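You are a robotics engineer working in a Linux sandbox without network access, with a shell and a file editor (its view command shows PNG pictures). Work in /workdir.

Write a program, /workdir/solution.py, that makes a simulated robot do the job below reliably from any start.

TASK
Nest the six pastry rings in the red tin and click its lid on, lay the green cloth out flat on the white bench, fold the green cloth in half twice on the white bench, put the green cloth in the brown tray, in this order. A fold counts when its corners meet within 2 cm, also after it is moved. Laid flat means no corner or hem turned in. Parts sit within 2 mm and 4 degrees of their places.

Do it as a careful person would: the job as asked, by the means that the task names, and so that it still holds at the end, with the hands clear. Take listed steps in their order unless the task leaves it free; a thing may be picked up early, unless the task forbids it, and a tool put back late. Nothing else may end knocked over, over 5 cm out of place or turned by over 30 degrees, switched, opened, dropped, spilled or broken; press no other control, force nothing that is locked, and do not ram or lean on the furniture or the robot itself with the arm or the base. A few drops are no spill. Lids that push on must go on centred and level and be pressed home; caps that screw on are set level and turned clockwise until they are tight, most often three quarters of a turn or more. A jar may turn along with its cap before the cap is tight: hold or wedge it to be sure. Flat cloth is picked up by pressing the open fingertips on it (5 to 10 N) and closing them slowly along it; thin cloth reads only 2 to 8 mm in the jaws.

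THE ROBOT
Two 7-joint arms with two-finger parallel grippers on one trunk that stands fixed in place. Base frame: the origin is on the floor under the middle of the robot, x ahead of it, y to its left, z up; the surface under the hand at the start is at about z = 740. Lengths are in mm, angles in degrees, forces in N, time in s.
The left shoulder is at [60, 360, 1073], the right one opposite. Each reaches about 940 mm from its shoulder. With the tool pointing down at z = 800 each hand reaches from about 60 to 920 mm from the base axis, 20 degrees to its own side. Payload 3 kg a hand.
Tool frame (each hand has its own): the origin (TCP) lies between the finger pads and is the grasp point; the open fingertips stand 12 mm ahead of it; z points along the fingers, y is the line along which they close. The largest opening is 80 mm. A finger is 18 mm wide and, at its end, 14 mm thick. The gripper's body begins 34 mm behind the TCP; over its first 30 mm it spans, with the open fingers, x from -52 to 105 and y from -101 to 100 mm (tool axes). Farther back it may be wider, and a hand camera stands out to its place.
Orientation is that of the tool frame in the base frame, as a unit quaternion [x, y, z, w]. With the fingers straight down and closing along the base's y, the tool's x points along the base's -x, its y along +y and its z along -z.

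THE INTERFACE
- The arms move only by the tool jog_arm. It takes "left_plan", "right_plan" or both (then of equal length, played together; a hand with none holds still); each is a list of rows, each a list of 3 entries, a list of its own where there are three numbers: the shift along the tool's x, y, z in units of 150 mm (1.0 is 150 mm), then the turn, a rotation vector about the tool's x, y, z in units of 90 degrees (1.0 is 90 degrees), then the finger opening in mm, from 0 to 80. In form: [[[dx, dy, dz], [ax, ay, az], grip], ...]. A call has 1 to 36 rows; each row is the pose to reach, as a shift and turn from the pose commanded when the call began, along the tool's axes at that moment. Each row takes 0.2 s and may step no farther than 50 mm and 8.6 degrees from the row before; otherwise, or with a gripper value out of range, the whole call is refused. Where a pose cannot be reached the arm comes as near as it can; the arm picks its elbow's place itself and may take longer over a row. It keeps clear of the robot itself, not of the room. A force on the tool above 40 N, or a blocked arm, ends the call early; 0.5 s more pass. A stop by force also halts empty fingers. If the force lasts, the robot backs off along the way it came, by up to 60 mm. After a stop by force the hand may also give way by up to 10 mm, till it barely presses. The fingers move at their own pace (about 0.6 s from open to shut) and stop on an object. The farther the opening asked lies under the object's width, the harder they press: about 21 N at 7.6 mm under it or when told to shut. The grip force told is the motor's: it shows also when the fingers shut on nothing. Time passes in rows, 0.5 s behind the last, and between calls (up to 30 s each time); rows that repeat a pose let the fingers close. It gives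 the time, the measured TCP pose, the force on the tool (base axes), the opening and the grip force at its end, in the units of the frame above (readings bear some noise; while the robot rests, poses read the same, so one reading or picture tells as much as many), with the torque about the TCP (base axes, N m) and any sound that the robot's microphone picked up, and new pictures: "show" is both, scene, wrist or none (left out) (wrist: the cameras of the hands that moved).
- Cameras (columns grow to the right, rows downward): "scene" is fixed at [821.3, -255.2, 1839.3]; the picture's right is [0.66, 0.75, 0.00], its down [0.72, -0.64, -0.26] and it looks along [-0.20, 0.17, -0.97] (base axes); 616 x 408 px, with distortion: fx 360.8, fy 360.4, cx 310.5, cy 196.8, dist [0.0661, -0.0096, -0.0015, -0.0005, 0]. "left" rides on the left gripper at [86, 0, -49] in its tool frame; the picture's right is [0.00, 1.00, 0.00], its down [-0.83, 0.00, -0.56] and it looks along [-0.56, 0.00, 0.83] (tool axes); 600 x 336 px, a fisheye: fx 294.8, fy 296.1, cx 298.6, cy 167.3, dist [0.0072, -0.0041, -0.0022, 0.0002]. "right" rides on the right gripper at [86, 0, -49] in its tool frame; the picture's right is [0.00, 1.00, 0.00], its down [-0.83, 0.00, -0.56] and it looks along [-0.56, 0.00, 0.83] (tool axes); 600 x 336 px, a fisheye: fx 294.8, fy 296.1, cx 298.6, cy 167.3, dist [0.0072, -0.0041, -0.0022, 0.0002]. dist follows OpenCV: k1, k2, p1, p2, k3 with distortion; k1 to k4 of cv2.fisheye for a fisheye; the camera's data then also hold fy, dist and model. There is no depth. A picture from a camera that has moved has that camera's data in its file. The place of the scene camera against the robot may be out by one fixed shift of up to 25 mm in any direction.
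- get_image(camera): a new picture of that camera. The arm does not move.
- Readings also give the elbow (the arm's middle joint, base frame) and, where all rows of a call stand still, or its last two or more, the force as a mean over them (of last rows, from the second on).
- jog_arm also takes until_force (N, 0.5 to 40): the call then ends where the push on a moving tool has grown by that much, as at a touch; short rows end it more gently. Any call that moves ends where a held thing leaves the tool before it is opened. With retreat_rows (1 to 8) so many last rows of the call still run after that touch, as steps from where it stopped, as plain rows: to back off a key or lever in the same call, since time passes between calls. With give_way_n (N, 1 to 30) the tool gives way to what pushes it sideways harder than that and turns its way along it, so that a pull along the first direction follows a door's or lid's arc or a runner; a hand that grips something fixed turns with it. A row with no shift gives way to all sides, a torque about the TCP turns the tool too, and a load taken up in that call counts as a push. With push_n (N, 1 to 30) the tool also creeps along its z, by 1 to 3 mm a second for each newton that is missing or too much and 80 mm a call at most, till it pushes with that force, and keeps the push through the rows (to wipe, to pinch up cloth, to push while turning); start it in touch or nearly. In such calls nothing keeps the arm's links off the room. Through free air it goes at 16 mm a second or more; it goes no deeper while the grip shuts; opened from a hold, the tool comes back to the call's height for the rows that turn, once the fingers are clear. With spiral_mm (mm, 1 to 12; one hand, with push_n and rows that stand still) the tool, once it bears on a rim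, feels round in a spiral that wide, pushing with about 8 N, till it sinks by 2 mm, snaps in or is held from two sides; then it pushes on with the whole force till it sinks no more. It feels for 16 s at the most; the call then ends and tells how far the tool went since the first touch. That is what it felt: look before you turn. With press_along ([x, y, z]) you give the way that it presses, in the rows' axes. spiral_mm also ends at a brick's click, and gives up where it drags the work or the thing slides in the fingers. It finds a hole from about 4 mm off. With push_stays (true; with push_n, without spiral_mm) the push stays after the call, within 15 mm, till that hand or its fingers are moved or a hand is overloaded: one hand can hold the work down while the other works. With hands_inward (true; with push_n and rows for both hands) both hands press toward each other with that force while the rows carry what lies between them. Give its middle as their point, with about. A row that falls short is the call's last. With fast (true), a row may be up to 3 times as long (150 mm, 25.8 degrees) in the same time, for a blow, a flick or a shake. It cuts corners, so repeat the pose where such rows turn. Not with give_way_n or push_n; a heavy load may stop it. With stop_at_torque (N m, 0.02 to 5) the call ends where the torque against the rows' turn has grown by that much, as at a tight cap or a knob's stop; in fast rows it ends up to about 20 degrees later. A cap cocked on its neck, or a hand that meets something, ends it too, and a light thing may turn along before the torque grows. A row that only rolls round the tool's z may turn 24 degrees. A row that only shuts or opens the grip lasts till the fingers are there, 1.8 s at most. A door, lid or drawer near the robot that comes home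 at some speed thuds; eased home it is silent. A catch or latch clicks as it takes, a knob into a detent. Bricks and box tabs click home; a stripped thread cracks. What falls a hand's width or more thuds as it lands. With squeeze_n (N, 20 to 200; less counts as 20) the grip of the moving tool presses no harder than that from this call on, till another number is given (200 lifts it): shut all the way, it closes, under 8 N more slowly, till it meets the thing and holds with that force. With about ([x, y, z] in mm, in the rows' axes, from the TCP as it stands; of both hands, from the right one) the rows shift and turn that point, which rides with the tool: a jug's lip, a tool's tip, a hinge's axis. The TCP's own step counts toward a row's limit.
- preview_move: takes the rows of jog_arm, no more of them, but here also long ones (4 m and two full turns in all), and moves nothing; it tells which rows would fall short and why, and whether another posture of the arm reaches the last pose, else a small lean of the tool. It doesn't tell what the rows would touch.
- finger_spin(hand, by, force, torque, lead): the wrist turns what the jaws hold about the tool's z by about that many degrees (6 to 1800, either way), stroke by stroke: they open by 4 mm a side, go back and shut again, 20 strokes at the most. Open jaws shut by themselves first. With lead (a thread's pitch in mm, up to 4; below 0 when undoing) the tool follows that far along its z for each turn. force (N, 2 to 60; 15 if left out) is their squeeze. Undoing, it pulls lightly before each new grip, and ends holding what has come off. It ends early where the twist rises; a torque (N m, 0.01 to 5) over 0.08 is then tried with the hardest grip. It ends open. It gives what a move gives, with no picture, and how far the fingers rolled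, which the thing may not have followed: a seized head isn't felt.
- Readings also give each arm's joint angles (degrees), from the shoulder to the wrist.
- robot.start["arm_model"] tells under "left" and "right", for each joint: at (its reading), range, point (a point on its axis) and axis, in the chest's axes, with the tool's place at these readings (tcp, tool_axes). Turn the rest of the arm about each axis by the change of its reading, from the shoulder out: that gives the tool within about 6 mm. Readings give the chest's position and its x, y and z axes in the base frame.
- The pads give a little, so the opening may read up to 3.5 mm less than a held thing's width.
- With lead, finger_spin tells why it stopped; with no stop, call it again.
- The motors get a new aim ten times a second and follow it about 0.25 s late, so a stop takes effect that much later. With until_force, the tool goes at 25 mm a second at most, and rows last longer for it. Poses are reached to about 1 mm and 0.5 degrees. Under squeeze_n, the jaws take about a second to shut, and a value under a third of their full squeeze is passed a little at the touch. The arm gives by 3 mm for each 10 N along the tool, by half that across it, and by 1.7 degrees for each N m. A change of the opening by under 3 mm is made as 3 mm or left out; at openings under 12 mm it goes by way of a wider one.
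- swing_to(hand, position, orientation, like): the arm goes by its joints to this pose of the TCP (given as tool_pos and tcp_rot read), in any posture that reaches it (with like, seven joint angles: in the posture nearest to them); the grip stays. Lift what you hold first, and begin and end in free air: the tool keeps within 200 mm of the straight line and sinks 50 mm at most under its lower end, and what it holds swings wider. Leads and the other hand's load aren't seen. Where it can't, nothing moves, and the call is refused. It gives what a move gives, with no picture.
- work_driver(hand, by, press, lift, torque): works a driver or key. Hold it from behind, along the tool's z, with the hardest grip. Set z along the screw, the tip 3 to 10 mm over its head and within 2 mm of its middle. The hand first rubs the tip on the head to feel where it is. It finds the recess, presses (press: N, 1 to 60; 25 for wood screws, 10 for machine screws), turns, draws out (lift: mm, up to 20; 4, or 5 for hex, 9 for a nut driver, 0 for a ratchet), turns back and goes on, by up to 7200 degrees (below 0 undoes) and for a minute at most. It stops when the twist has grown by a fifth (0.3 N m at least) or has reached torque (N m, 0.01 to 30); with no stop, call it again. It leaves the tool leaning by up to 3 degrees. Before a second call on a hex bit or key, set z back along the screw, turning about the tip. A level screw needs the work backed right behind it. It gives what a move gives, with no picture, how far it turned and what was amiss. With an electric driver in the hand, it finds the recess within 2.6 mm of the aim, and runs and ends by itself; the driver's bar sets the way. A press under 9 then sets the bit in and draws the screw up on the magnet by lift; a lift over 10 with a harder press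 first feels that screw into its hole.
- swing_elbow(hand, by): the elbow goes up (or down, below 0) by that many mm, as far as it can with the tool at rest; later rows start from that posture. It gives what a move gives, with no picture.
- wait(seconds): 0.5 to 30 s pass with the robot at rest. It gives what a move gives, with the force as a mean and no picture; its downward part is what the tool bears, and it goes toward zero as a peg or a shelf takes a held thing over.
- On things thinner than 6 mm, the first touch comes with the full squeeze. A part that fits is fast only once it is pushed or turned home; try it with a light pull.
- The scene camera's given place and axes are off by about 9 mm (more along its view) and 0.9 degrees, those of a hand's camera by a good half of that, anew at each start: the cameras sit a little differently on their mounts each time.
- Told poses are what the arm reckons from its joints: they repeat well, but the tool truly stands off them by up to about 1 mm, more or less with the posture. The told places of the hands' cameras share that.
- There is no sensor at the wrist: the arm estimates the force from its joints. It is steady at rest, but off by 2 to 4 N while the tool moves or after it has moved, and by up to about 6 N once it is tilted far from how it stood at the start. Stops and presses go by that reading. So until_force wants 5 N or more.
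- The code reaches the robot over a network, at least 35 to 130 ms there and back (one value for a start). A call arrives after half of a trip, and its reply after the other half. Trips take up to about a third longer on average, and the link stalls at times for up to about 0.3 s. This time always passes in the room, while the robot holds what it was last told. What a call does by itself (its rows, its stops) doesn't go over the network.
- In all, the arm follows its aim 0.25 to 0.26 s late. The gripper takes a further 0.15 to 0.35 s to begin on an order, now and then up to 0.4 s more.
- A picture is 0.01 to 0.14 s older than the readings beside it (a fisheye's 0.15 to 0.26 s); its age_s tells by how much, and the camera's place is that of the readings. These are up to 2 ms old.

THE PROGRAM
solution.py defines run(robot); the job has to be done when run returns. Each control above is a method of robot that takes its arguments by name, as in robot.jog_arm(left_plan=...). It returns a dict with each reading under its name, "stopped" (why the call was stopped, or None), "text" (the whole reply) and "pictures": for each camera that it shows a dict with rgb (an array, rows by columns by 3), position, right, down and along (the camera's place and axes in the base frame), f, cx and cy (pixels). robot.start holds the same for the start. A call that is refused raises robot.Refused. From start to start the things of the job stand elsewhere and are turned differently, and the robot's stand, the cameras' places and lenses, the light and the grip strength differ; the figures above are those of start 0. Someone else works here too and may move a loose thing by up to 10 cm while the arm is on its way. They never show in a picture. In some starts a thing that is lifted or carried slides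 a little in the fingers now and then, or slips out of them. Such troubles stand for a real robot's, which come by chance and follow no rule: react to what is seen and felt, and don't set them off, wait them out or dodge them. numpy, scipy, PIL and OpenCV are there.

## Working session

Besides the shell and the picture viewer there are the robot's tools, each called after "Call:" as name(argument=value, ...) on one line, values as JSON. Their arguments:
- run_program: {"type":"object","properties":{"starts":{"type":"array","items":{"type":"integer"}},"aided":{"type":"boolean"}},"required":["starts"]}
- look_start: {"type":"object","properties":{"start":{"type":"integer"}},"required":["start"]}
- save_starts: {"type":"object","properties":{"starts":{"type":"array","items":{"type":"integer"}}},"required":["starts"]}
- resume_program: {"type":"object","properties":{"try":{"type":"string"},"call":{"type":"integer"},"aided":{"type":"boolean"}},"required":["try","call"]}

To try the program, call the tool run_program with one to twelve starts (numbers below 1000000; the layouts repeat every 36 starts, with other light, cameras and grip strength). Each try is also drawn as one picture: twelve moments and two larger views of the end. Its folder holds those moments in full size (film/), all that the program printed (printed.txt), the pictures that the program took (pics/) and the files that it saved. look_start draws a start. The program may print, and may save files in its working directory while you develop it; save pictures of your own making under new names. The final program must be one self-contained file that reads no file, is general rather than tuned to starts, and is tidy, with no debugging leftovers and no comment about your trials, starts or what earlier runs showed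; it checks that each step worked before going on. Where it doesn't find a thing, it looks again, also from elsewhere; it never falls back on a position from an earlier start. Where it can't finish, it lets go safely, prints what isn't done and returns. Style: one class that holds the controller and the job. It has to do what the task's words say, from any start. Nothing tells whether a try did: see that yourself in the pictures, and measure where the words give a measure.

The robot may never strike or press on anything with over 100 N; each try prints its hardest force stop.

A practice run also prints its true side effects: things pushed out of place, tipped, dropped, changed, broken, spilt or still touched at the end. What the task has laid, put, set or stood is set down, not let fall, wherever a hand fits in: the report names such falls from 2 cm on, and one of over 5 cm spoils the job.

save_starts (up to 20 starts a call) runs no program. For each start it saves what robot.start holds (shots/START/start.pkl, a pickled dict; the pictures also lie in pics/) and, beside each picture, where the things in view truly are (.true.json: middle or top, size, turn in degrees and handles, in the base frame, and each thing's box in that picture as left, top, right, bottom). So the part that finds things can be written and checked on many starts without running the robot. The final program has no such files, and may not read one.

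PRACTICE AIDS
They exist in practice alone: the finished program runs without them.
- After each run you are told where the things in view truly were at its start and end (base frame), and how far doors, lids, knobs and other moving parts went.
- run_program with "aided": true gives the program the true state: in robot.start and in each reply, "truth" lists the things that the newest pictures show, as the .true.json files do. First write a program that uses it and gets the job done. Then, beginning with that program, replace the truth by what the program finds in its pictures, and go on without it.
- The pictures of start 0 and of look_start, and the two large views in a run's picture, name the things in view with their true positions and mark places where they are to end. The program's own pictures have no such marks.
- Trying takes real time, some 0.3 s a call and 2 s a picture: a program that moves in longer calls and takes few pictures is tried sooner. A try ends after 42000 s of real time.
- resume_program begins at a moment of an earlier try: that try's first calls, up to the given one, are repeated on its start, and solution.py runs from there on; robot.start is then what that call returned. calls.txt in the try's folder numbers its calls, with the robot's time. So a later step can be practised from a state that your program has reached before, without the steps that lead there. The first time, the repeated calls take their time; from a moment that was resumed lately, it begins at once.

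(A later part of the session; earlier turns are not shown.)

```bash
cd /workdir && cat src/40_rings.py src/50_room.py
```

```text
    # ------------------------------------------------------------ finding the tin and its rings

    def survey(self, names):
        """Looks over the bench until these things are found; returns the pictures."""
        views = [((420, 280), 380, 0), ((700, 280), 380, 0), ((560, 130), 330, -85),
                 ((560, 420), 330, -85), ((800, 100), 260, 0), ((800, 430), 260, 0),
                 ((330, 100), 260, 0), ((330, 430), 260, 0), ((560, -150), 330, -30)]
        self.park(RIGHT)
        shots, found = [], {name: [] for name in ROUND}
        for xy, height, yaw in views:
            shots.append(self.look_from(LEFT, self.view_pose(LEFT, np.array(xy), height, yaw)))
            for name in {*names, "lid"}:
                found[name] += [fit for fit in detect_round(shots[-1], name)
                                if fit.match > (0.5 if name == "tin" else 0.62)]
            best = {name: best_supported(found[name]) for name in ROUND}
            if best["lid"] is not None:         # the lid's wall looks like the tin's band
                best["tin"] = best_supported(
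                    [fit for fit in found["tin"] if np.linalg.norm(fit.foot - best["lid"].foot) > 45])
            if all(best[name] is not None for name in names) and len(shots) >= 2:
                break
        for name in names:
            if best[name] is None:
                raise Failed(f"the {label(name)} is not found")
            self.places[name] = best[name].foot
        return shots

    def calibrate(self, shots):
        """Finds how the hand cameras sit on their mounts, from views of the rings all round."""
        rings = np.array([self.places[name][:2] for name in RINGS])
        middle = (rings.mean(axis=0) + [560, 280]) / 2
        shots.append(self.look_from(LEFT, self.view_pose(LEFT, middle, 270, self.bearing(LEFT, middle) + 80)))
        near = min(rings[1:], key=lambda xy: np.linalg.norm(xy - [560, 280]))
        for twist in (85, -5, -95, -185):
            shots.append(self.look_from(LEFT, pose_at(near, 824, self.bearing(LEFT, near) + twist), z=824))
        shots.append(self.look_from(LEFT, self.view_pose(LEFT, middle, 270, self.bearing(LEFT, middle) - 175)))
        self.park(LEFT)
        near = min(rings, key=lambda xy: np.linalg.norm(xy - [480, -50]))
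        for twist, xy, height in ((0, (middle + near) / 2, 330), (0, near, 150), (90, near, 150),
                                  (-80, near, 190)):
            shots.append(self.look_from(RIGHT, self.view_pose(RIGHT, xy, height, self.bearing(RIGHT, xy) + twist)))
        self.park(RIGHT)
        mounts, self.places = adjust_mounts(shots, self.places, self.mount)
        self.mount.update(mounts)
        green = sum(map_of(shot, colour_mask(shot, "cloth") * shot.visible, BENCH_Z + 25) for shot in shots[:2])
        green = cv2.morphologyEx((green > 0.5).astype(np.uint8), cv2.MORPH_OPEN, disc(9))
        self.pile = to_bench(np.argwhere(green[::6, ::6])[:, ::-1] * 6)
        self.near_edge = bench_edge(shots[:2], rings.mean(axis=0), direction(180))[0]
        self.left_edge = bench_edge(shots[:2], rings.mean(axis=0), direction(90))[1]

    def locate(self, shot, name):
        """Updates a thing's place from a close picture; gives how far off it was, or None."""
        known = self.places[name]
        fit = fit_round(shot, name, known)
        if fit.match < 0.6 or np.linalg.norm(fit.foot - known) > 6:
            rival = {"tin": "lid", "lid": "tin"}.get(name)
            fits = [fit for fit in [fit] + detect_round(shot, name)
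                    if fit.match >= 0.6 and np.linalg.norm(fit.foot - known) < 130
                    and (rival is None or np.linalg.norm(fit.foot - self.places[rival]) > 40)]
            if not fits:
                return None
            fit = max(fits, key=lambda fit: fit.match * fit.count)
        self.places[name] = fit.foot - (self.tin_bias * sight(shot, fit.foot) if name == "tin" else 0)
        return float(np.linalg.norm(self.places[name] - known))

    def look_at_tin(self):
        """Two close pictures of the tin from different sides; updates its place."""
        for _ in range(4):
            hand = self.tin_hand()
            self.park(OTHER[hand])
            tin, here = self.places["tin"], self.pose(hand)
            views = [view for tilt in TILTS for twist in range(-180, 91, 15) for view in close_views(
                pose_at(tin, tin[2] + 36, self.bearing(hand, tin) + SIDE[hand] * twist, tilt))
                if self.slack(hand, view) > 5]
            sides = [heading(tin - view[:3] - tool_axes(view) @ CAMERA) for view in views]

            def effort(pair):
                a, b = (views[i] for i in pair)
                return (abs(a[3] - here[3]) / 2 + abs(a[3] - b[3]) + 4 * (a[4] + b[4])
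                        + 5 * max(0, 88 - abs(wrap(sides[pair[0]] - sides[pair[1]]))))

            shots = []
            for index in min(np.ndindex(len(views), len(views)), key=effort):
                near = np.linalg.norm(self.pose(hand)[:2] - tin[:2]) < 130
                shots.append(self.look_from(hand, views[index], z=0 if near else 840))
                off = self.locate(shots[-1], "tin")
                if off is None:
                    self.find_again("tin")
                if off is None or off > 15:
                    break
            else:
                fits = [fit_round(shot, "tin", self.places["tin"]).foot for shot in shots]
                self.places["tin"], bias = cross_bearings(shots, fits)
                self.tin_bias = float(np.clip((self.tin_bias + bias) / 2 if self.tin_bias else bias, -2, 2))
                return shots
        raise Failed("the tin is not where it was seen")

    def notice_moves(self, shot, skip):
        """Notes the other loose things that a picture shows elsewhere; tells whether any is."""
        moved = False
        for name in set(self.places) - {skip, "tin", *self.nested}:
            fits = [fit for fit in detect_round(shot, name) if fit.match > 0.8 and fit.count > 40]
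            if fits and 12 < np.linalg.norm(fits[0].foot - self.places[name]) < 130:
                self.places[name], moved = fits[0].foot, True
        return moved

    # ------------------------------------------------------------ planning grasps

    def obstacles(self, skip):
        """Rows of x, y, radius and top of what stands on the bench."""
        rows = []
        for name, foot in self.places.items():
            if name not in skip and name not in self.nested:
                rows.append([*foot[:2], ROUND[name][1], BENCH_Z + (34 if name == "tin" else 31)])
                if name == "lid":
                    rows.append([*foot[:2], KNOB / 2, BENCH_Z + KNOB_TOP])
        return np.reshape(rows, (-1, 4))

    def clearance(self, pose, opening, skip):
        """The least distance of the hand's parts from the things round about."""
        fingers = [[x, side * (opening / 2 + y), z] for x in (-9, 9) for side in (-1, 1)
                   for y, z in ((0, TIP), (14, TIP), (20, -4), (30, -18))]
        body = [[x, y, -34] for x in (-52, -20, 20, 60, 105) for y in range(-100, 101, 25)]
        points = pose[:3] + np.array(fingers + body) @ tool_axes(pose).T
        things = np.vstack([self.obstacles(skip),
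                            np.c_[self.pile, np.tile([-8, BENCH_Z + 40], (len(self.pile), 1))]])
        level = np.linalg.norm(points[:, None, :2] - things[:, :2], axis=2) - things[:, 2]
        return float(np.maximum(level, 2 * (points[:, None, 2] - things[:, 3])).min(initial=100))

    def best_grasp(self, hand, name, foot, tilt):
        """The cost and pose of the best grasp, with this tilt, of a thing whose foot is there."""
        options = [(np.inf, None)]
        skip = (name, "tin") if foot[2] > BENCH_Z else (name,)
        for twist in range(-180, 91, 15):
            yaw = self.bearing(hand, foot) + SIDE[hand] * twist
            pose = pose_at(foot, foot[2] + hold_height(name), yaw, tilt)
            slack = min(self.slack(hand, pose), self.slack(hand, shifted(pose, 60 * UP)),
                        self.slack(hand, self.close_view(hand, pose)))
            room = self.clearance(pose, width(name) + 12, skip) if slack > 0 else 0
            if room > 2:
                cost = abs(twist) / 30 + tilt / 3 + max(0, 16 - room) + max(0, 25 - slack) / 3
                options.append((cost, pose))
        return min(options, key=lambda option: option[0])

    def close_view(self, hand, grasp):
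        """The close view of a grasp's place that is easier to reach."""
        return min(close_views(grasp),
                   key=lambda pose: abs(np.linalg.norm(pose[:2] - self.shoulder[hand][:2]) - 550))

    def seat(self, name):
        return self.places["tin"] + UP * (LID_SEAT if name == "lid" else TIN_FLOOR)

    def plan_transfer(self, name):
        """The hand and grasp for a thing, and where it goes: onto the tin or, failing that, nearer."""
        for target, hands in ((self.seat(name), [self.tin_hand()]), (self.free_spot(name), HANDS)):
            plans = []
            for hand in hands:
                for tilt in TILTS:
                    pick, place = (self.best_grasp(hand, name, foot, tilt) for foot in (self.places[name], target))
                    plans.append(SimpleNamespace(cost=pick[0] + place[0], hand=hand, pick=pick[1],
                                                 place=place[1], final=target[2] > BENCH_Z))
            plan = min(plans, key=lambda plan: plan.cost)
            if np.isfinite(plan.cost):
                return plan
        raise Failed(f"no hand can grasp the {label(name)}")

    def tin_hand(self):
        """The left hand if it can work at the tin, else the right."""
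        able = any(self.best_grasp(LEFT, "lid", self.seat("lid"), tilt)[1] is not None for tilt in TILTS)
        return LEFT if able else RIGHT

    def free_spot(self, name):
        """A place in easy reach of both hands that is as far from the things as can be."""
        things = np.vstack([self.obstacles((name,))[:, :2], self.pile])
        middle = np.mean([foot[:2] for foot in self.places.values()], axis=0)
        spots = [middle + [dx, dy] for dx in range(-100, 101, 20) for dy in range(-160, 121, 20)]

        def merit(xy):
            reaches = [np.linalg.norm(xy - self.shoulder[hand][:2]) for hand in HANDS]
            return (min(np.linalg.norm(things - xy, axis=1).min(), 120) - abs(reaches[0] - 540) / 5
                    - max(0, reaches[1] - 760) / 3)

        return np.r_[max(spots, key=merit), BENCH_Z]

    # ------------------------------------------------------------ moving the rings and the lid

    def pick_up(self, name):
        """Takes a ring or the lid; gives the plan for it."""
        for _ in range(5):
            plan = self.plan_transfer(name)
            hand, pick = plan.hand, plan.pick
            self.park(OTHER[hand])
            self.grip[hand] = min(width(name) + 12, 80.0)
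            shot = self.look_from(hand, self.close_view(hand, pick), z=840)
            off = self.locate(shot, name)
            if off is None:
                self.find_again(name)
            elif not self.notice_moves(shot, name) and off < 8:
                break
        else:
            raise Failed(f"the {label(name)} is not where it was seen")
        pick[:2] = self.places[name][:2]
        self.go(hand, shifted(pick, 45 * UP), shifted(pick, 22 * UP), speed=150)
        self.grasp(hand, name, pick, self.places[name])
        return plan

    def grasp(self, hand, name, pose, foot):
        """Goes down to a pose and grips the thing whose foot is there."""
        if self.go(hand, shifted(pose, -self.off_centre[hand] * tool_axes(pose)[:, 1]), until_force=8):
            self.fingers([hand], 0)
        if self.grip[hand] or abs(self.gap(hand) - width(name) + 0.5) > 3.5:
            self.release(hand)
            raise Failed(f"the grasp of the {label(name)} missed")
        pose = self.pose(hand)
        self.load[hand] = name
        self.hold = (foot - pose[:3]) @ tool_axes(pose)
        self.hold[1] = self.off_centre[hand]

    def carry(self, hand, goal):
        """Carries the held thing to a pose, no higher than the things on the way call for."""
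        name, start = self.load[hand], self.pose(hand)
        route = self.route(hand, start, goal, goal[2])
        track = np.array([a[:2] + (b[:2] - a[:2]) * t for a, b in zip(route, route[1:])
                          for t in np.linspace(0, 1, 25)])
        things = np.vstack([self.obstacles((name,)),
                            np.c_[self.pile, np.tile([0, BENCH_Z + 70], (len(self.pile), 1))]])
        distance = np.linalg.norm(track[:, None] - things[:, :2], axis=2).min(axis=0) - things[:, 2]
        top = things[distance < ROUND[name][1] + 15, 3].max(initial=BENCH_Z + 34)
        z = top + 9 + hold_height(name)
        if start[2] < z - 3:
            self.go(hand, raised(start, z), speed=120, dwell=1)
        if not self.state["stopped"]:
            self.travel(hand, goal, z, speed=170, dwell=3)
        if abs(self.gap(hand) - width(name) + 0.5) > 4 or self.state["stopped"]:
            raise Failed(f"the {label(name)} slipped")

    def held(self, shot, name):
        """The fit of the thing in the fingers: as it was taken, unless it is clearly seen to have slid."""
        axes = tool_axes(shot.pose)
        foot = shot.pose[:3] + axes @ self.hold
        fit = fit_round(shot, name, foot, reaches=(8, 4, 2))
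        slid = max((fit_round(shot, name, foot - UP * sunk, np.eye(3), hinges=[axes[:, 1]], reaches=(14, 6, 2))
                    for sunk in (0, 6)), key=lambda fit: fit.match)
        if fit.match < np.clip(slid.match - 0.12, 0.55, 0.75) or np.linalg.norm(fit.foot - foot) > 3:
            return slid
        aside = (fit.foot - foot) @ axes[:, 1]
        self.off_centre[shot.hand] = self.hold[1] + 0.7 * aside
        fit.foot += (foot + aside * axes[:, 1] - fit.foot) / 2
        return fit

    def aim(self, hand, place):
        """Brings the held thing over the tin; gives the pose at which it would sit in its seat."""
        name = self.load[hand]
        for _ in range(5):
            place[:2] = self.places["tin"][:2]
            self.carry(hand, self.close_view(hand, place))
            shot = self.shoot(hand)
            fit = self.held(shot, name)
            if fit.match < 0.55 or fit.axis[2] < np.cos(np.radians(4.5)):
                raise Failed(f"the {label(name)} has shifted in the fingers")
            hide_round(shot, name, fit.foot, fit.axis)
            off = self.locate(shot, "tin")
            if off is None:
                raise Failed("the tin is not where it was seen")
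            if off < 4:
                return np.r_[self.seat(name) + shot.pose[:3] - fit.foot, shot.pose[3:]]
        raise Failed(f"the {label(name)} could not be brought over the tin")

    def release(self, hand):
        self.fingers([hand], max(self.gap(hand) + (0 if self.grip[hand] else 11), 11))
        self.load[hand] = None
        self.go(hand, shifted(self.pose(hand), 40 * UP), speed=150)

    def set_down(self, hand, pose):
        """Sets the held thing on the bench."""
        name = self.load[hand]
        self.carry(hand, shifted(pose, 45 * UP))
        self.go(hand, shifted(pose, -6 * UP), until_force=6)
        self.places[name] = np.r_[pose[:2], BENCH_Z]
        self.release(hand)

    def lower_into_seat(self, hand, seated):
        """Lowers the held thing from clear above the rings; tells whether it went all the way."""
        lid = self.load[hand] == "lid"
        above = shifted(seated, (30 if lid else 36) * UP)
        self.go(hand, raised(above, max(above[2], self.pose(hand)[2] - 5)), speed=150)
        self.settle(hand, above)
        if self.go(hand, shifted(seated, (14 if lid else 5) * UP), until_force=6):
            self.settle(hand, shifted(seated, (14 if lid else 5) * UP))
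            self.go(hand, shifted(seated, -4 * UP), until_force=6)
        return self.pose(hand)[2] < seated[2] + (7 if lid else 3.5)

    def bring_to_tin(self, name):
        """Picks a thing up and lowers it into its seat; gives the hand, which still holds it."""
        plan = self.pick_up(name)
        if not plan.final:
            self.set_down(plan.hand, plan.place)
            plan = self.pick_up(name)
        if not (plan.final and self.lower_into_seat(plan.hand, self.aim(plan.hand, plan.place))):
            raise Failed(f"the {label(name)} did not go into its seat")
        return plan.hand

    def offset_in_tin(self, name):
        """How far a ring stands from the middle of the tin, or None if it is not seen there."""
        shots, offsets = self.look_at_tin(), []
        for shot in shots:
            tin = fit_round(shot, "tin", self.places["tin"]).foot + TIN_FLOOR * UP
            fit = max((fit_round(shot, name, tin, reaches=reaches)
                       for reaches in ((3, 2), (8, 3, 2), (30, 8, 3, 2))), key=lambda fit: fit.match)
            if fit.match < 0.45:
                return None
            offsets.append(fit.foot - tin)
        offset, bias = cross_bearings(shots, offsets, self.places["tin"])
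        return offset if abs(bias) < 4 else None

    def centre_ring(self, name):
        """Checks that the outermost ring stands in the middle of the tin, and shifts it if not."""
        for _ in range(4):
            offset = self.offset_in_tin(name)
            if offset is None or np.linalg.norm(offset) < 0.9:
                return
            hand, foot = self.tin_hand(), self.seat(name) + offset
            grasp = min((self.best_grasp(hand, name, foot, tilt) for tilt in TILTS), key=lambda option: option[0])[1]
            self.grip[hand] = min(width(name) + 12, 80.0)
            self.travel(hand, shifted(grasp, 22 * UP), z=0)
            self.grasp(hand, name, grasp, foot)
            pose = self.pose(hand)
            grasp = shifted(pose, (self.seat(name) - pose[:3] - tool_axes(pose) @ self.hold) * [1, 1, 0])
            self.settle(hand, shifted(grasp, 2.5 * UP))
            self.go(hand, shifted(grasp, -3 * UP), until_force=6)
            self.release(hand)

    def nest_ring(self, name):
        if name not in self.nested:
            self.release(self.bring_to_tin(name))
            self.nested.append(name)
        self.centre_ring(name)

    def close_tin(self, name):
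        self.snapped = False
        hand = self.bring_to_tin(name)
        for force in (20, 27, 30, 30):
            if not self.snapped:
                self.fingers([hand], *[0] * 8, push_n=force, press_along=(-UP @ tool_axes(self.pose(hand))).tolist())
        if not self.snapped:
            raise Failed("the lid did not click")
        self.release(hand)
        self.nested.append(name)

    # ------------------------------------------------------------ mishaps with the rings and the lid

    def put_aside(self, hand):
        """Frees a hand: what it holds is set down on a free spot."""
        name = self.load[hand]
        if name is not None and name not in self.nested and self.gap(hand) > width(name) - 5:
            pose = self.pose(hand)
            spot = self.free_spot(name)
            yaw = pose[3] + self.bearing(hand, spot) - self.bearing(hand, pose)
            try:
                self.set_down(hand, pose_at(spot, BENCH_Z + hold_height(name), yaw, *pose[4:]))
            except Failed:
                pass
        if self.load[hand] is not None:
            if name not in self.nested:
                self.places[name] = np.r_[self.pose(hand)[:2], BENCH_Z]
            self.release(hand)

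    def find_again(self, name):
        """Finds a thing that was dropped or moved; stands it up if it has fallen on its side."""
        hand = self.tin_hand()
        self.park(OTHER[hand])
        for height, yaw in ((260, 0), (200, -80), (360, 60)):
            xy = self.places[name][:2]
            shot = self.look_from(hand, self.view_pose(hand, xy, height, self.bearing(hand, xy) + SIDE[hand] * yaw))
            self.notice_moves(shot, name)
            fits = [fit for fit in detect_round(shot, name) if fit.match > 0.65 and (
                name != "tin" or "lid" in self.nested or np.linalg.norm(fit.foot - self.places["lid"]) > 45)]
            lying = detect_lying(shot, name) if name in RINGS else None
            if lying is not None and not (fits and fits[0].match > lying.match):
                return self.stand_up(hand, name, lying)
            if fits:
                self.places[name] = fits[0].foot
                return None
        return self.survey([name])

    def stand_up(self, hand, name, fit):
        """Takes a ring that lies on its side and tips it onto its end."""
        radius, middle = ROUND[name][1], fit.foot + 15 * fit.axis
        yaw = self.bearing(hand, middle) + wrap(heading(fit.axis) - self.bearing(hand, middle), 180)
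        self.grip[hand] = min(width(name) + 12, 80.0)
        shot = self.look_from(hand, pose_at(middle, middle[2] + 75, yaw))
        fit = detect_lying(shot, name)
        if fit is None:
            raise Failed(f"the {label(name)} has rolled away")
        middle = fit.foot + 15 * fit.axis
        self.places[name] = np.r_[middle[:2], BENCH_Z]
        pick = max((pose_at(middle + along * fit.axis, max(middle[2], BENCH_Z + 16),
                            yaw + wrap(heading(fit.axis) - yaw, 180), -12) for along in (0, 6, -6, 12, -12, 17, -17)),
                   key=lambda pose: min(self.clearance(pose, self.grip[hand], (name,)), 2))
        self.go(hand, shifted(pick, 60 * UP), shifted(pick, (radius + 16) * UP), speed=150)
        self.grasp(hand, name, pick, middle)
        spot = self.free_spot(name)
        place = pose_at(spot, BENCH_Z + 18 + radius / 2, self.bearing(hand, spot), 47)
        self.carry(hand, shifted(place, 50 * UP))
        self.go(hand, shifted(place, -8 * UP), until_force=6)
        self.places[name] = spot
        self.release(hand)

    def take_stock(self, name):
        """After a mishap with a thing: sees to the rings in the tin, and finds the thing."""
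        if name in RINGS and name not in self.nested and self.offset_in_tin(name) is not None:
            self.nested.append(name)
        if name not in self.nested:
            if self.nested:
                self.centre_ring(self.nested[-1])
            self.find_again(name)

    def fill_tin(self):
        self.calibrate(self.survey(list(ROUND)))
        self.look_at_tin()
        for name in (*RINGS, "lid"):
            for attempt in range(6):
                try:
                    if attempt:
                        self.take_stock(name)
                    (self.close_tin if name == "lid" else self.nest_ring)(name)
                    break
                except Failed:
                    for hand in HANDS:
                        self.put_aside(hand)
                    if attempt == 5:
                        raise

    # ------------------------------------------------------------ making room

    def slide_tin(self, xy):
        """Takes the closed tin by its knob and shifts it, barely off the bench, without turning it."""
        for _ in range(6):
            hand, foot = self.tin_hand(), self.seat("lid")
            if np.linalg.norm(foot[:2] - xy) < 12:
                return
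            self.park(OTHER[hand])
            grasps = [pose_at(foot, foot[2] + hold_height("lid"), self.bearing(hand, foot) + SIDE[hand] * twist, tilt)
                      for tilt in TILTS for twist in sorted(range(-180, 91, 15), key=abs)]
            grasp = max(grasps, key=lambda pose: min(8, self.slack(hand, self.close_view(hand, pose)), self.path_slack(
                hand, [shifted(pose, 50 * UP), pose, np.r_[xy, pose[2:]], np.r_[xy, pose[2] + 50, pose[3:]]])))
            self.grip[hand] = KNOB + 16
            fits = detect_round(self.look_from(hand, self.close_view(hand, grasp)), "lid", foot[2])
            if not fits:
                self.places["lid"] = self.places["tin"]
                self.find_again("lid")
            self.places["tin"] = np.r_[(fits[0].foot if fits else self.places["lid"])[:2], BENCH_Z]
            if fits and np.linalg.norm(fits[0].foot - foot) < 12:
                grasp[:2] = fits[0].foot[:2]
                with suppress(Failed):
                    self.shift_tin(hand, grasp, xy)
        raise Failed("the tin could not be shifted")

    def shift_tin(self, hand, grasp, xy):
        self.go(hand, shifted(grasp, 45 * UP), shifted(grasp, 20 * UP), speed=150)
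        self.grasp(hand, "lid", grasp, self.seat("lid"))
        start = shifted(self.pose(hand), 2 * UP)
        goal = np.r_[xy, start[2:]]
        ease = np.r_[unit(goal - start)[:2], 0.0] * min(6, np.linalg.norm(goal - start) / 8)
        if self.go(hand, start, shifted(start, ease), shifted(start, 3 * ease), shifted(goal, -3 * ease),
                   shifted(goal, -ease), goal, speed=100):
            self.go(hand, shifted(goal, -5 * UP), until_force=6)
        self.places["tin"] = np.r_[self.pose(hand)[:2], BENCH_Z]
        self.release(hand)

    def find_tray(self):
        """Looks for the tray, first where it was last seen."""
        spots = [(x, y) for y in (-420, -200) for x in (560, 420, 700)]
        self.grip[RIGHT] = 80.0
        for xy in ([] if self.tray is None else [self.tray.middle]) + spots:
            for _ in range(2):
                tray = detect_tray(self.look_from(RIGHT, self.view_pose(RIGHT, np.array(xy, float), 440)))
                if tray is None:
                    break
                if np.linalg.norm(tray.middle - xy) < 70:
                    self.tray = tray
                    return
                xy = tray.middle
        raise Failed("the tray is not found")

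    def slide_tray(self, xy, axis):
        """Takes the tray by a long rim and slides it to a place, with its long sides at this heading.

        It turns at the right end of the bench, clear of the cloth.
        """
        self.park(LEFT)
        for _ in range(5):
            self.find_tray()
            start, goal = np.r_[self.tray.middle, self.tray.axis], np.r_[xy, axis]
            if np.linalg.norm(goal[:2] - start[:2]) < 10 and abs(goal[2] - start[2]) < 4:
                return
            right, left = sorted((start, goal), key=lambda place: place[1])
            bend = np.r_[left[0], right[1], left[2]] if left[1] - right[1] > 40 else (start + goal) / 2
            places = [start + share * (bend - start) for share in (0, 0.04, 0.15, 0.36, 0.57, 0.78, 0.95)]
            places += [bend + share * (goal - bend) for share in (0.05, 0.22, 0.43, 0.64, 0.85, 0.96, 1)]
            path = [pose_at(place[:2] + (TRAY[1] / 2 - 1) * across(direction(place[2])), TRAY_RIM_Z + 2, place[2])
                    for place in places]
            self.grip[RIGHT] = 24.0
            self.travel(RIGHT, shifted(path[0], 24 * UP), z=830, dwell=2)
            if self.go(RIGHT, path[0], until_force=6):
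                self.fingers([RIGHT], 0, 0)
                if self.gap(RIGHT) > LEAST_GAP and self.go(RIGHT, *path[1:], speed=100):
                    self.tray.middle = xy
                self.fingers([RIGHT], 16, 16)
            self.go(RIGHT, shifted(self.pose(RIGHT), 50 * UP), speed=150)
        raise Failed("the tray could not be slid")

    def make_room(self):
        """Chooses where on the bench to work on the cloth, and takes the tin out of the way."""
        self.park(LEFT)
        self.find_tray()
        self.tray_home, self.tin_home = (self.tray.middle, self.tray.axis), self.places["tin"][:2]
        self.work = np.array([max(self.near_edge + 190, 600), max(self.tray.corners[:, 1].max() + 305, 0)])
        self.cloth = self.work
        aside = np.array([730, self.left_edge - 80])
        if self.places["tin"][1] < aside[1] - 30 or self.places["tin"][0] < aside[0] - 100:
            self.slide_tin(aside)
```

```bash
cd /workdir && cat dev/dev.py dev/cd.py dev/g0.py dev/g5.py dev/ed.py; cat /tmp/m3.py; cat dev/mock.py
```

```text
import pickle, time, traceback
np.set_printoptions(precision=1, suppress=True, linewidth=220)
def log(*a):
    with open('log.txt','a') as f: print(*a,file=f)
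def tname(n): return n.replace(' pastry ring','').replace('red tin lid','lid').replace('red tin','tin').replace('green cloth','cloth')
class Dev(Job):
    n=0
    def __init__(s,robot):
        super().__init__(robot); s.T={}; s.see(robot.start); s.t0=time.time()
    def see(s,r):
        for t in r.get('truth') or []: s.T[tname(t['name'])]=t
    def log(s,*a): log(f"[{s.state['clock']:.0f}s p{s.n}]",*a)
    def jog(s,plans,**o):
        super().jog(plans,**o)
        for l in s.state['text'].split('\n'):
            if not l.startswith(('left_','right_','chest','clock','left joints allow','right joints allow','stops so far')) and 'as much as was asked' not in l: s.log('  !',l[:200])
    def shoot(s,hand):
        real=s.robot.get_image; box={}
        class P:
            def get_image(_,camera):
                box['r']=real(camera=camera); return box['r']
        rob=s.robot; s.robot=P()
        try: shot=super().shoot(hand)
        finally: s.robot=rob
        s.n+=1; s.see(box['r']); shot.n=s.n
        pickle.dump((box['r']['pictures'][hand],box['r'].get('truth'),dict(hand=hand,pose=shot.pose,gap=s.gap(hand),tint=s.tint[hand],mount=s.mount[hand])),open(f'p{s.n:03d}_{hand}.pkl','wb'))
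        return shot
    def scene(s):
        r=s.robot.get_image(camera='scene'); s.n+=1; s.see(r)
        pickle.dump((r['pictures']['scene'],r.get('truth'),{}),open(f'p{s.n:03d}_scene.pkl','wb'))
def traced(name,show=lambda s,a,r:''):
    f=getattr(Job,name)
    def g(s,*a,**k):
        try: r=f(s,*a,**k)
        except Failed as e:
            s.log(name,'FAILED',e); raise
        s.log(name,*[x for x in a if isinstance(x,str)],show(s,a,r)); return r
    setattr(Dev,name,g)
def guarded(s,f):
    try: f()
    except Failed as e: s.log('FAILED',e); print('FAILED',e)
    except Exception: s.log(traceback.format_exc()); print(traceback.format_exc().strip().split("\n")[-1][:150])
    s.log('END real',int(time.time()-s.t0))
def own(s):
    c=s.T.get('cloth')
    if not c: return ''
    o=np.array(c['own_corners']); d=np.linalg.norm(o[:,None]-o,axis=2); n=np.sort(d,axis=1)
    return f"own {[[int(round(v)) for v in p] for p in o]} nn {n[:,1].max():.0f} all {d.max():.0f} open {c['lies_open']} top {c['top_z']:.0f}".replace(', ',',')
def mapimg(s,shot,points=None):
    rgb=pickle.load(open(f'p{shot.n:03d}_{shot.hand}.pkl','rb'))[0]['rgb']
    im=map_of(shot,np.ascontiguousarray(rgb[...,::-1]))
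    if points is not None:
        for c in find_corners(points): cv2.circle(im,tuple(int(v) for v in to_cells(c.tip)),4,(0,255,255),1)
    for p in (s.T.get('cloth') or {}).get('own_corners',[]): cv2.drawMarker(im,tuple(int(v) for v in to_cells(p)),(0,0,255),cv2.MARKER_CROSS,5,1)
    cv2.imwrite(f'm{shot.n:03d}.jpg',im[:400,130:650][::-1,::-1])
_shoot=Dev.shoot
def shoot(s,hand):
    s.last=_shoot(s,hand); return s.last
Dev.shoot=shoot
def rs(r): return f"mid {r.middle} ax {r.axis:.0f} L {r.lengths} B {r.breadths} rough {r.rough:.0f} blunt {r.blunt:.0f}"
def see_show(s,a,r):
    r=r[0]
    mapimg(s,s.last,r)
    if r is None: return 'none'
    return f"area {area(r)/1e3:.0f} "+' '.join(f"({c.tip[0]:.0f},{c.tip[1]:.0f} a{c.angle:.0f} b{c.blunt:.0f})" for c in find_corners(r))+'\n      '+rs(fit_rectangle(r))+'\n      '+own(s)
traced('cloth_outline',see_show)
def G(s): return f"gaps {s.gap(LEFT)} {s.gap(RIGHT)}"
def F(s,h): return np.array(s.state[h+'_contact_force'])
_jog=Dev.jog
def jog(s,plans,**o):
    _jog(s,plans,**o)
    if 'push_n' in o and 'press_along' not in o and list(plans.values())[0][-1][2]==0: s.log('pinch',*[f"{x} {s.pose(x)} Fz {F(s,x)[2]:.0f} gap {s.gap(x)}" for x in plans])
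Dev.jog=jog
traced('stretch',lambda s,a,r:f"{r:.0f} {G(s)} F {F(s,LEFT)} {F(s,RIGHT)}")
traced('trail',lambda s,a,r:f"{a[1]:.0f} gap {s.gap(a[0])}")
traced('lay',lambda s,a,r:f"{G(s)} {s.pose(LEFT)} {s.pose(RIGHT)}")
traced('slide_tin',lambda s,a,r:f"{s.places['tin']}")
traced('find_tray',lambda s,a,r:rs(s.tray)+f" true {s.T.get('brown tray',{}).get('centre')}")
traced('make_room',lambda s,a,r:f"work {s.work} near {s.near_edge:.0f} left {s.left_edge:.0f}")
traced('choose_edge',lambda s,a,r:'none' if r[0] is None else f"{r[0].corners[LEFT].tip} {r[0].corners[RIGHT].tip} way {r[0].way} flaw {r[0].flaw:.0f} {'OVER' if r[1] else ''}")
traced('open_corner',lambda s,a,r:f'{a[0].tip} {a[0].size:.0f}')
for _n in ('put_down','lay_by_diagonal','lay_by_edge','take_anywhere','fold_first','fold_second','stow','slide_tray','spread'): traced(_n)
_seam=seam_contrast
def seam_contrast(shot,start,along):
    r=_seam(shot,start,along); log(f'   seam p{shot.n} {start} {heading(along):.0f} {r:.3f}'); return r
MOUNTS={27:([4.58,-3.06,6.69,.52,-.66,.04,.32],[-2.85,-2.75,8.06,-.21,.23,-.01,.33]),11:([.93,1.96,-12.39,-.07,.4,-.62,.09],[4.05,3.38,.16,-.43,.86,.04,.12])}
def resumed(robot,st=None,mount=None):
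    s=Dev(robot); s.scene()
    s.mount={h:np.array(m,float) for h,m in zip(HANDS,mount or MOUNTS[st])}
    for h in HANDS: s.grip[h]=80. if s.gap(h)>12 else 0.
    b=s.T['white bench']['top']; s.near_edge=b[0]-340; s.left_edge=b[1]+610
    t=s.T.get('tin') or s.T['lid']; s.places={'tin':np.r_[t['centre'][:2],BENCH_Z]}; s.places['lid']=s.places['tin']; s.nested=[*RINGS,'lid']
    c=np.array(s.T['brown tray']['centre'][:2] if 'brown tray' in s.T else s.T['shift tray']['top'][:2]); s.tray_home=(np.array([b[0]-140,b[1]-400.]),0.)
    s.tray=SimpleNamespace(middle=c,axis=0.,corners=c+np.array([[-160,-125],[160,-125],[160,125],[-160,125.]]))
    s.work=np.array([max(s.near_edge+190,600),max(b[1]+30,0)],float); s.tin_home=np.array([s.near_edge+200,b[1]+250.]); s.cloth=np.array(s.T['cloth']['centre'][:2])
    return s
_carry=Job.move_pair
def move_pair(s,*a,**k):
    r=_carry(s,*a,**k)
    if getattr(s,'verbose',0): s.scene(); s.log('  carry',np.array(a[-1][:5]),G(s),own(s))
    return r
Job.move_pair=move_pair
def J(s): return ' '.join(str([int(q) for q in s.state[h+'_joint angles']]).replace(' ','') for h in HANDS)
_cn=corner_near
def corner_near(shot,xy,way,reach,z=BENCH_Z+2):
    s=Dev.me
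    try: r=_cn(shot,xy,way,reach,z)
    except Failed: mapimg(s,shot); log(f'   corner p{shot.n} {shot.hand} NOT FOUND near {xy}'); raise
    c=r; r=c.tip
    o=np.array((s.T.get('cloth') or {}).get('own_corners',[[0,0,0]])); o=o[np.argsort(np.linalg.norm(o[:,:2]-r,axis=1)+(o[:,2]>765)*99)]
    mapimg(s,shot); log(f'   corner p{shot.n} {shot.hand} {r} moved {r-xy} true-seen {o[0,:2]-r} z{o[0,2]:.0f} a{c.angle:.0f}'); return c
_init=Dev.__init__
def init(s,robot): _init(s,robot); Dev.me=s; s.stroke=8.; s.peel=12.; s.k1=(29.,54.); s.scoop_pitch=11.
Dev.__init__=init
def rel(s,line):
    o=oc(s); f=direction(line-90); l=direction(line); d=np.linalg.norm(o[:,None]-o,axis=2)
    return f"(v,u,z) {[[round((q-o[0])[:2]@f),round((q-o[0])[:2]@l),round(q[2])] for q in o]} nn {np.sort(d,axis=1)[:,1].max():.0f} all {d.max():.0f}".replace(', ',',')
def side_views(s,xy,yaws,hand=LEFT):
    s.grip[hand]=80.
    for yaw in yaws:
        p=pose_at(np.array(xy)-25*direction(yaw),795,yaw); s.look_from(hand,p,z=800)
def oc(s): s.scene(); return np.array(s.T['cloth']['own_corners'])
def dbg(s):
    if getattr(s,'verbose',0): s.scene(); s.log('  at',s.pose(LEFT),s.pose(RIGHT),G(s),own(s))
    if getattr(s,'verbose',0)>1 and s.pose(LEFT)[2]<800: s.shoot(LEFT); s.shoot(RIGHT)
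Job.dbg=dbg
_pinch=Job.pinch
def pinch(s,poses,ways=None):
    _pinch(s,poses,ways); s.dbg()
Job.pinch=pinch
def spread_rows(s,hand,openings,pitches,now_pitch,fw,pin):
    here=s.pose(hand); g0=max(s.gap(hand),4); out=[]
    for g,p in zip(openings,pitches):
        q=shifted(turned(here,across(fw),p-now_pitch),pin*fw*(max(g,4)-g0)/2)
        r=s.rows(hand,[q])[0]; r[2]=float(g); out.append(r)
    return out

_see=Job.see_cloth
def see_cloth(s,*a,**k):
    if s.state['clock']>getattr(s,'limit',1500): raise RuntimeError('dev time limit')
    return _see(s,*a,**k)
Job.see_cloth=see_cloth
MOUNTS[10]=[[-2.2, -0.43, -7.26, 0.24, -0.1, -0.14, 0.26], [3.31, -0.51, 7.36, 0.13, 0.21, -0.07, 0.35]]
def shake(s,hands,offsets):
    s.jog({h:s.rows(h,[shifted(s.pose(h),np.array(o,float)) for o in offsets]) for h in hands},fast=True)

_td=Job.touch_down
def touch_down(s,poses):
    _td(s,poses); s.log('touch',*[f"{h} z {s.pose(h)[2]:.1f} Fz {F(s,h)[2]:.0f}" for h in poses])
Job.touch_down=touch_down
def corner_views(s,tag,hand,tip,yaw0,views):
    s.park(OTHER[hand]); s.grip[hand]=80.; ns=[]
    for dy,tilt,z,d in views:
        yaw=yaw0+dy; m=s.bearing(hand,tip)-SIDE[hand]*45; yaw=m+wrap(yaw-m)
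        p=pose_at(tip,z,yaw,tilt); p[:2]-=(tool_axes(p)@CAMERA)[:2]+d*direction(yaw)
        if s.slack(hand,p)<5: ns.append(0); continue
        ns.append(s.look_from(hand,p,z=808).n)
    s.go(hand,s.lean(hand,raised(s.pose(hand),860)))
    s.log('VIEWS',tag,hand,ns,tip,round(yaw0))
def stack(s):
    o=oc(s); d=np.linalg.norm(o[:,None]-o,axis=2); r=o[np.argsort(o[:,2])]
    k=[[round(q[0]-r[0,0]),round(q[1]-r[0,1]),round(q[2]-BENCH_Z)] for q in o]
    return f"{k} at {r[0,:2].round()} nn {np.sort(d,axis=1)[:,1].max():.0f} all {d.max():.0f} top {s.T['cloth']['top_z']-BENCH_Z:.0f}".replace(', ',',')
def pairs(s):
    o=oc(s); d=np.linalg.norm(o[:,None]-o,axis=2)+np.eye(4)*999; a=int(np.argmax(o[:,0])); b=int(np.argmin(o[:,0])); out=[]
    for i in (a,b):
        j=int(d[i].argmin()); lo,hi=sorted((i,j),key=lambda k:o[k,2]); out.append(f"{o[lo,:2].round()} T-L {(o[hi]-o[lo]).round()} own{lo}")
    return ' '.join(out)+f" nn {d.min(axis=1).max():.0f}"
def mark(s,*a):
    s.log('MARK',*a)
    if getattr(s,'loud',0): print(f"[{s.state['clock']:.0f}]",*a)
V2=[(0,-12,800,85),(0,25,815,10)]
def after(name,f):
    g=getattr(Dev,name)
    def h(s,*a,**k):
        r=g(s,*a,**k)
        if s.T: f(s,a,r)
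        return r
    setattr(Dev,name,h)
def pat(s,hand,xy,yaw,f=10):
    s.grip[hand]=0.; p=s.pinch_pose(hand,xy,yaw); s.travel(hand,raised(p,PRESS_Z+40),z=PRESS_Z+40); s.touch_down({hand:p})
    s.fingers([hand],*[0]*6,push_n=f); s.lift_hands([hand],50); s.grip[hand]=40.
def f1(s,a,r):
    mark(s,'fold1',pairs(s)); o=oc(s); n=o[np.argsort(o[:,0])[:2]]; t=n[np.argmax(n[:,2])]
    if t[2]>749: pat(s,RIGHT,t[:2]+16*direction(-45),-45); mark(s,'fold1 pat',pairs(s))
_hp=Job.hem_poses
def hem_poses(s,tips,line,*a): s.hp=(tips,line); return _hp(s,tips,line,*a)
Job.hem_poses=hem_poses
def f2(s,a,r):
    mark(s,'fold2',stack(s)); base,line=s.hp
    s.iron(s.hem_poses(base,line,60,26),direction(line+90)); mark(s,'fold2 iron3',stack(s))
    o=oc(s); t=o[np.argmax(o[:,2])]
    if t[2]>750: pat(s,LEFT,t[:2]+16*direction(line-135),line-135); mark(s,'fold2 pat',stack(s))
    o=oc(s); corner_views(s,'f2',LEFT,np.median(o[:,:2],axis=0),-45,V2)
def f3(s,a,r):
    mark(s,'stowed',stack(s)); o=oc(s); corner_views(s,'tray',LEFT,np.median(o[:,:2],axis=0),-45,[(0,25,830,10)])
after('spread',lambda s,a,r:(s.scene(),mark(s,'flat',own(s))))
after('fold_first',f1)
after('fold_second',f2)
after('iron',lambda s,a,r:len(a[0])==2 and s.log('  ironed',stack(s)))
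after('seen_ends',lambda s,a,r:s.log('  ends',r[LEFT],r[RIGHT],G(s),stack(s)))
after('stow',f3)
after('make_room',lambda s,a,r:s.log('MOUNT',[np.round(s.mount[h],2).tolist() for h in HANDS]))
_lf=lies_folded
def lies_folded(p,n):
    r=_lf(p,n); log('   lies_folded',n,r,rs(fit_rectangle(p,snap=0))); return r
def whole(s):
    s.do(); s.scene()
    if s.T: mark(s,'end',stack(s)); print('end',stack(s))
def run(robot):
    s=Dev(robot); s.limit=1300; guarded(s,lambda:whole(s))
import re
def sub(f,a,b,n=1):
    p='/workdir/src/'+f; s=open(p).read(); assert s.count(a)>=1,(f,a); assert n==0 or s.count(a)==n,(f,a,s.count(a)); open(p,'w').write(s.replace(a,b))
def method(f,name,new):
    p='/workdir/src/'+f; s=open(p).read()
    m=re.search(r'^( *)def '+name+r'\(.*?(?=^\1(?:def |# ---)|^# ---|^class |\Z)',s,re.S|re.M); assert m,(f,name)
    tail=re.search(r'\n*\Z',m[0])[0]
    open(p,'w').write(s[:m.start()]+(new.strip('\n')+tail if new.strip() else '')+s[m.end():])
exec(open('/workdir/dev/mock.py').read())
corner_near=lambda shot,xy,way,reach,z=0: SimpleNamespace(tip=np.array(xy,float))
def rep(s,name,f):
    t=s.state['clock']; s.robot.bad=[]
    try: r=f()
    except Failed as e: name+=' FAILED '+str(e); r=None
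    print('  ',name,f"{s.state['clock']-t:.0f}s",len(s.robot.bad),min(s.robot.bad) if s.robot.bad else '')
    for h in HANDS: s.grip[h]=80.; s.park(h)
    return r
for near,by in ((220,-110),(270,40),(370,-10),(470,-10)):
    print(near,by); s=job(near,by); pts=rect(s.work)
    for e in long_edges(pts):
        for over in (False,True):
            if s.can_take(e): r=rep(s,f"edge line {e.line:.0f} way {e.way} over {over} {np.array(s.landing(e,over)[0][:2])}",lambda:s.lay_by_edge(e,pts,over)); print('      next',s.choose_edge(pts,[r])[0].way)
            else: print('   cannot',[round(s.slack(h,s.corner_pose(h,e.corners[h]))) for h in HANDS])
    print('   can_fold',s.can_fold(pts),lies_flat(pts)); rep(s,'fold1',lambda:s.fold_first(pts))
    x=max(near+170,590)+5; y=80-1.2*max(near-420,0); p=rect(np.array([x,y]),352,232,0); rep(s,f'fold2 {lies_folded(p,1)}',lambda:s.fold_second(p))
    p=rect(np.array([x-176+85,y]),232,170,90); rep(s,f'draw {lies_folded(p,2)}',lambda:(setattr(s.tray,'middle',p.mean(axis=0)+3.4*closed_corner(90)),setattr(s.tray,'axis',90.),s.draw_in(p)))
# crude dry run of the cloth motions: perfect arm, no pictures
import sys,types,numpy as np,pickle
src=open('/workdir/solution.py').read(); import os; os.chdir('/tmp'); exec(src)
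class R:
    class Refused(Exception): pass
    def __init__(s): s.start=pickle.load(open('/workdir/shots/10/start.pkl','rb')); s.st=dict(s.start); s.short=0; s.bad=[]
    def jog_arm(s,fast=False,**k):
        st=dict(s.st); n=0
        for h in HANDS:
            rows=k.get(h+'_plan')
            if not rows: continue
            n=len(rows); assert 1<=n<=36,n
            a=np.array([[0]*6]+[[*r[0],*r[1]] for r in rows],float); d=np.diff(a,axis=0); m=3 if fast else 1
            assert np.linalg.norm(d[:,:3],axis=1).max()*150<=50*m+.01,('long row',np.linalg.norm(d[:,:3],axis=1).max()*150)
            rr=Rotation.from_rotvec(a[:,3:]*90,degrees=True); assert np.degrees((rr[:-1].inv()*rr[1:]).magnitude()).max()<=8.6*m,('turn',np.degrees((rr[:-1].inv()*rr[1:]).magnitude()))
            A=Rotation.from_quat(st[h+'_tcp_rot']); p0=np.array(st[h+'_tool_pos']); y0=Dev.me.pose(h)[3]
            for i in range(1,n+1):
                p=p0+A.apply(a[i,:3]*150); B=A*rr[i]; e=Rotation.from_matrix(B.as_matrix()@DOWN).as_euler('ZYX',degrees=True); y0+=wrap(e[0]-y0)
                sl=Dev.me.slack(h,np.r_[p,y0,e[1:]])
                if sl<-2: s.short=min(s.short,sl); s.bad.append((round(sl),h,p.round().tolist(),round(y0),e[1:].round().tolist()))
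            st[h+'_tool_pos']=p.tolist(); st[h+'_tcp_rot']=B.as_quat().tolist(); st[h+'_finger_gap']=max(rows[-1][2],2.4)
            q=list(st[h+'_joint angles']); q[6]=SIDE[h]*(y0-Dev.me.bearing(h,p)); st[h+'_joint angles']=q
        st['clock']+=n*.2+.6; st['stopped']=None; st['text']=''; s.st=st; return st
def job(near,by):
    s=Dev(R()); s.near_edge=near; s.left_edge=by+610; s.places={'tin':np.array([730,by+530,740.])}
    c=np.array([near+200,by-400.]); s.tray=SimpleNamespace(middle=c,axis=0.,corners=c+np.array([[-160,-125],[160,-125],[160,125],[-160,125.]]))
    s.work=s.cloth=np.array([max(near+190,600),max(by+30,0)],float); s.shoot=lambda h:SimpleNamespace(hand=h); s.scene=lambda:None; globals()['has_moved']=lambda *a:False
    return s
def rect(mid,L=490,B=350,ang=90):
    m=np.zeros(MAP_SHAPE,np.uint8); a,b=direction(ang),direction(ang+90)
    cv2.fillPoly(m,[to_cells(np.array([mid+i*a*L/2+j*b*B/2 for i,j in((1,1),(-1,1),(-1,-1),(1,-1))])).round().astype(np.int32)],1); return border(m)
```

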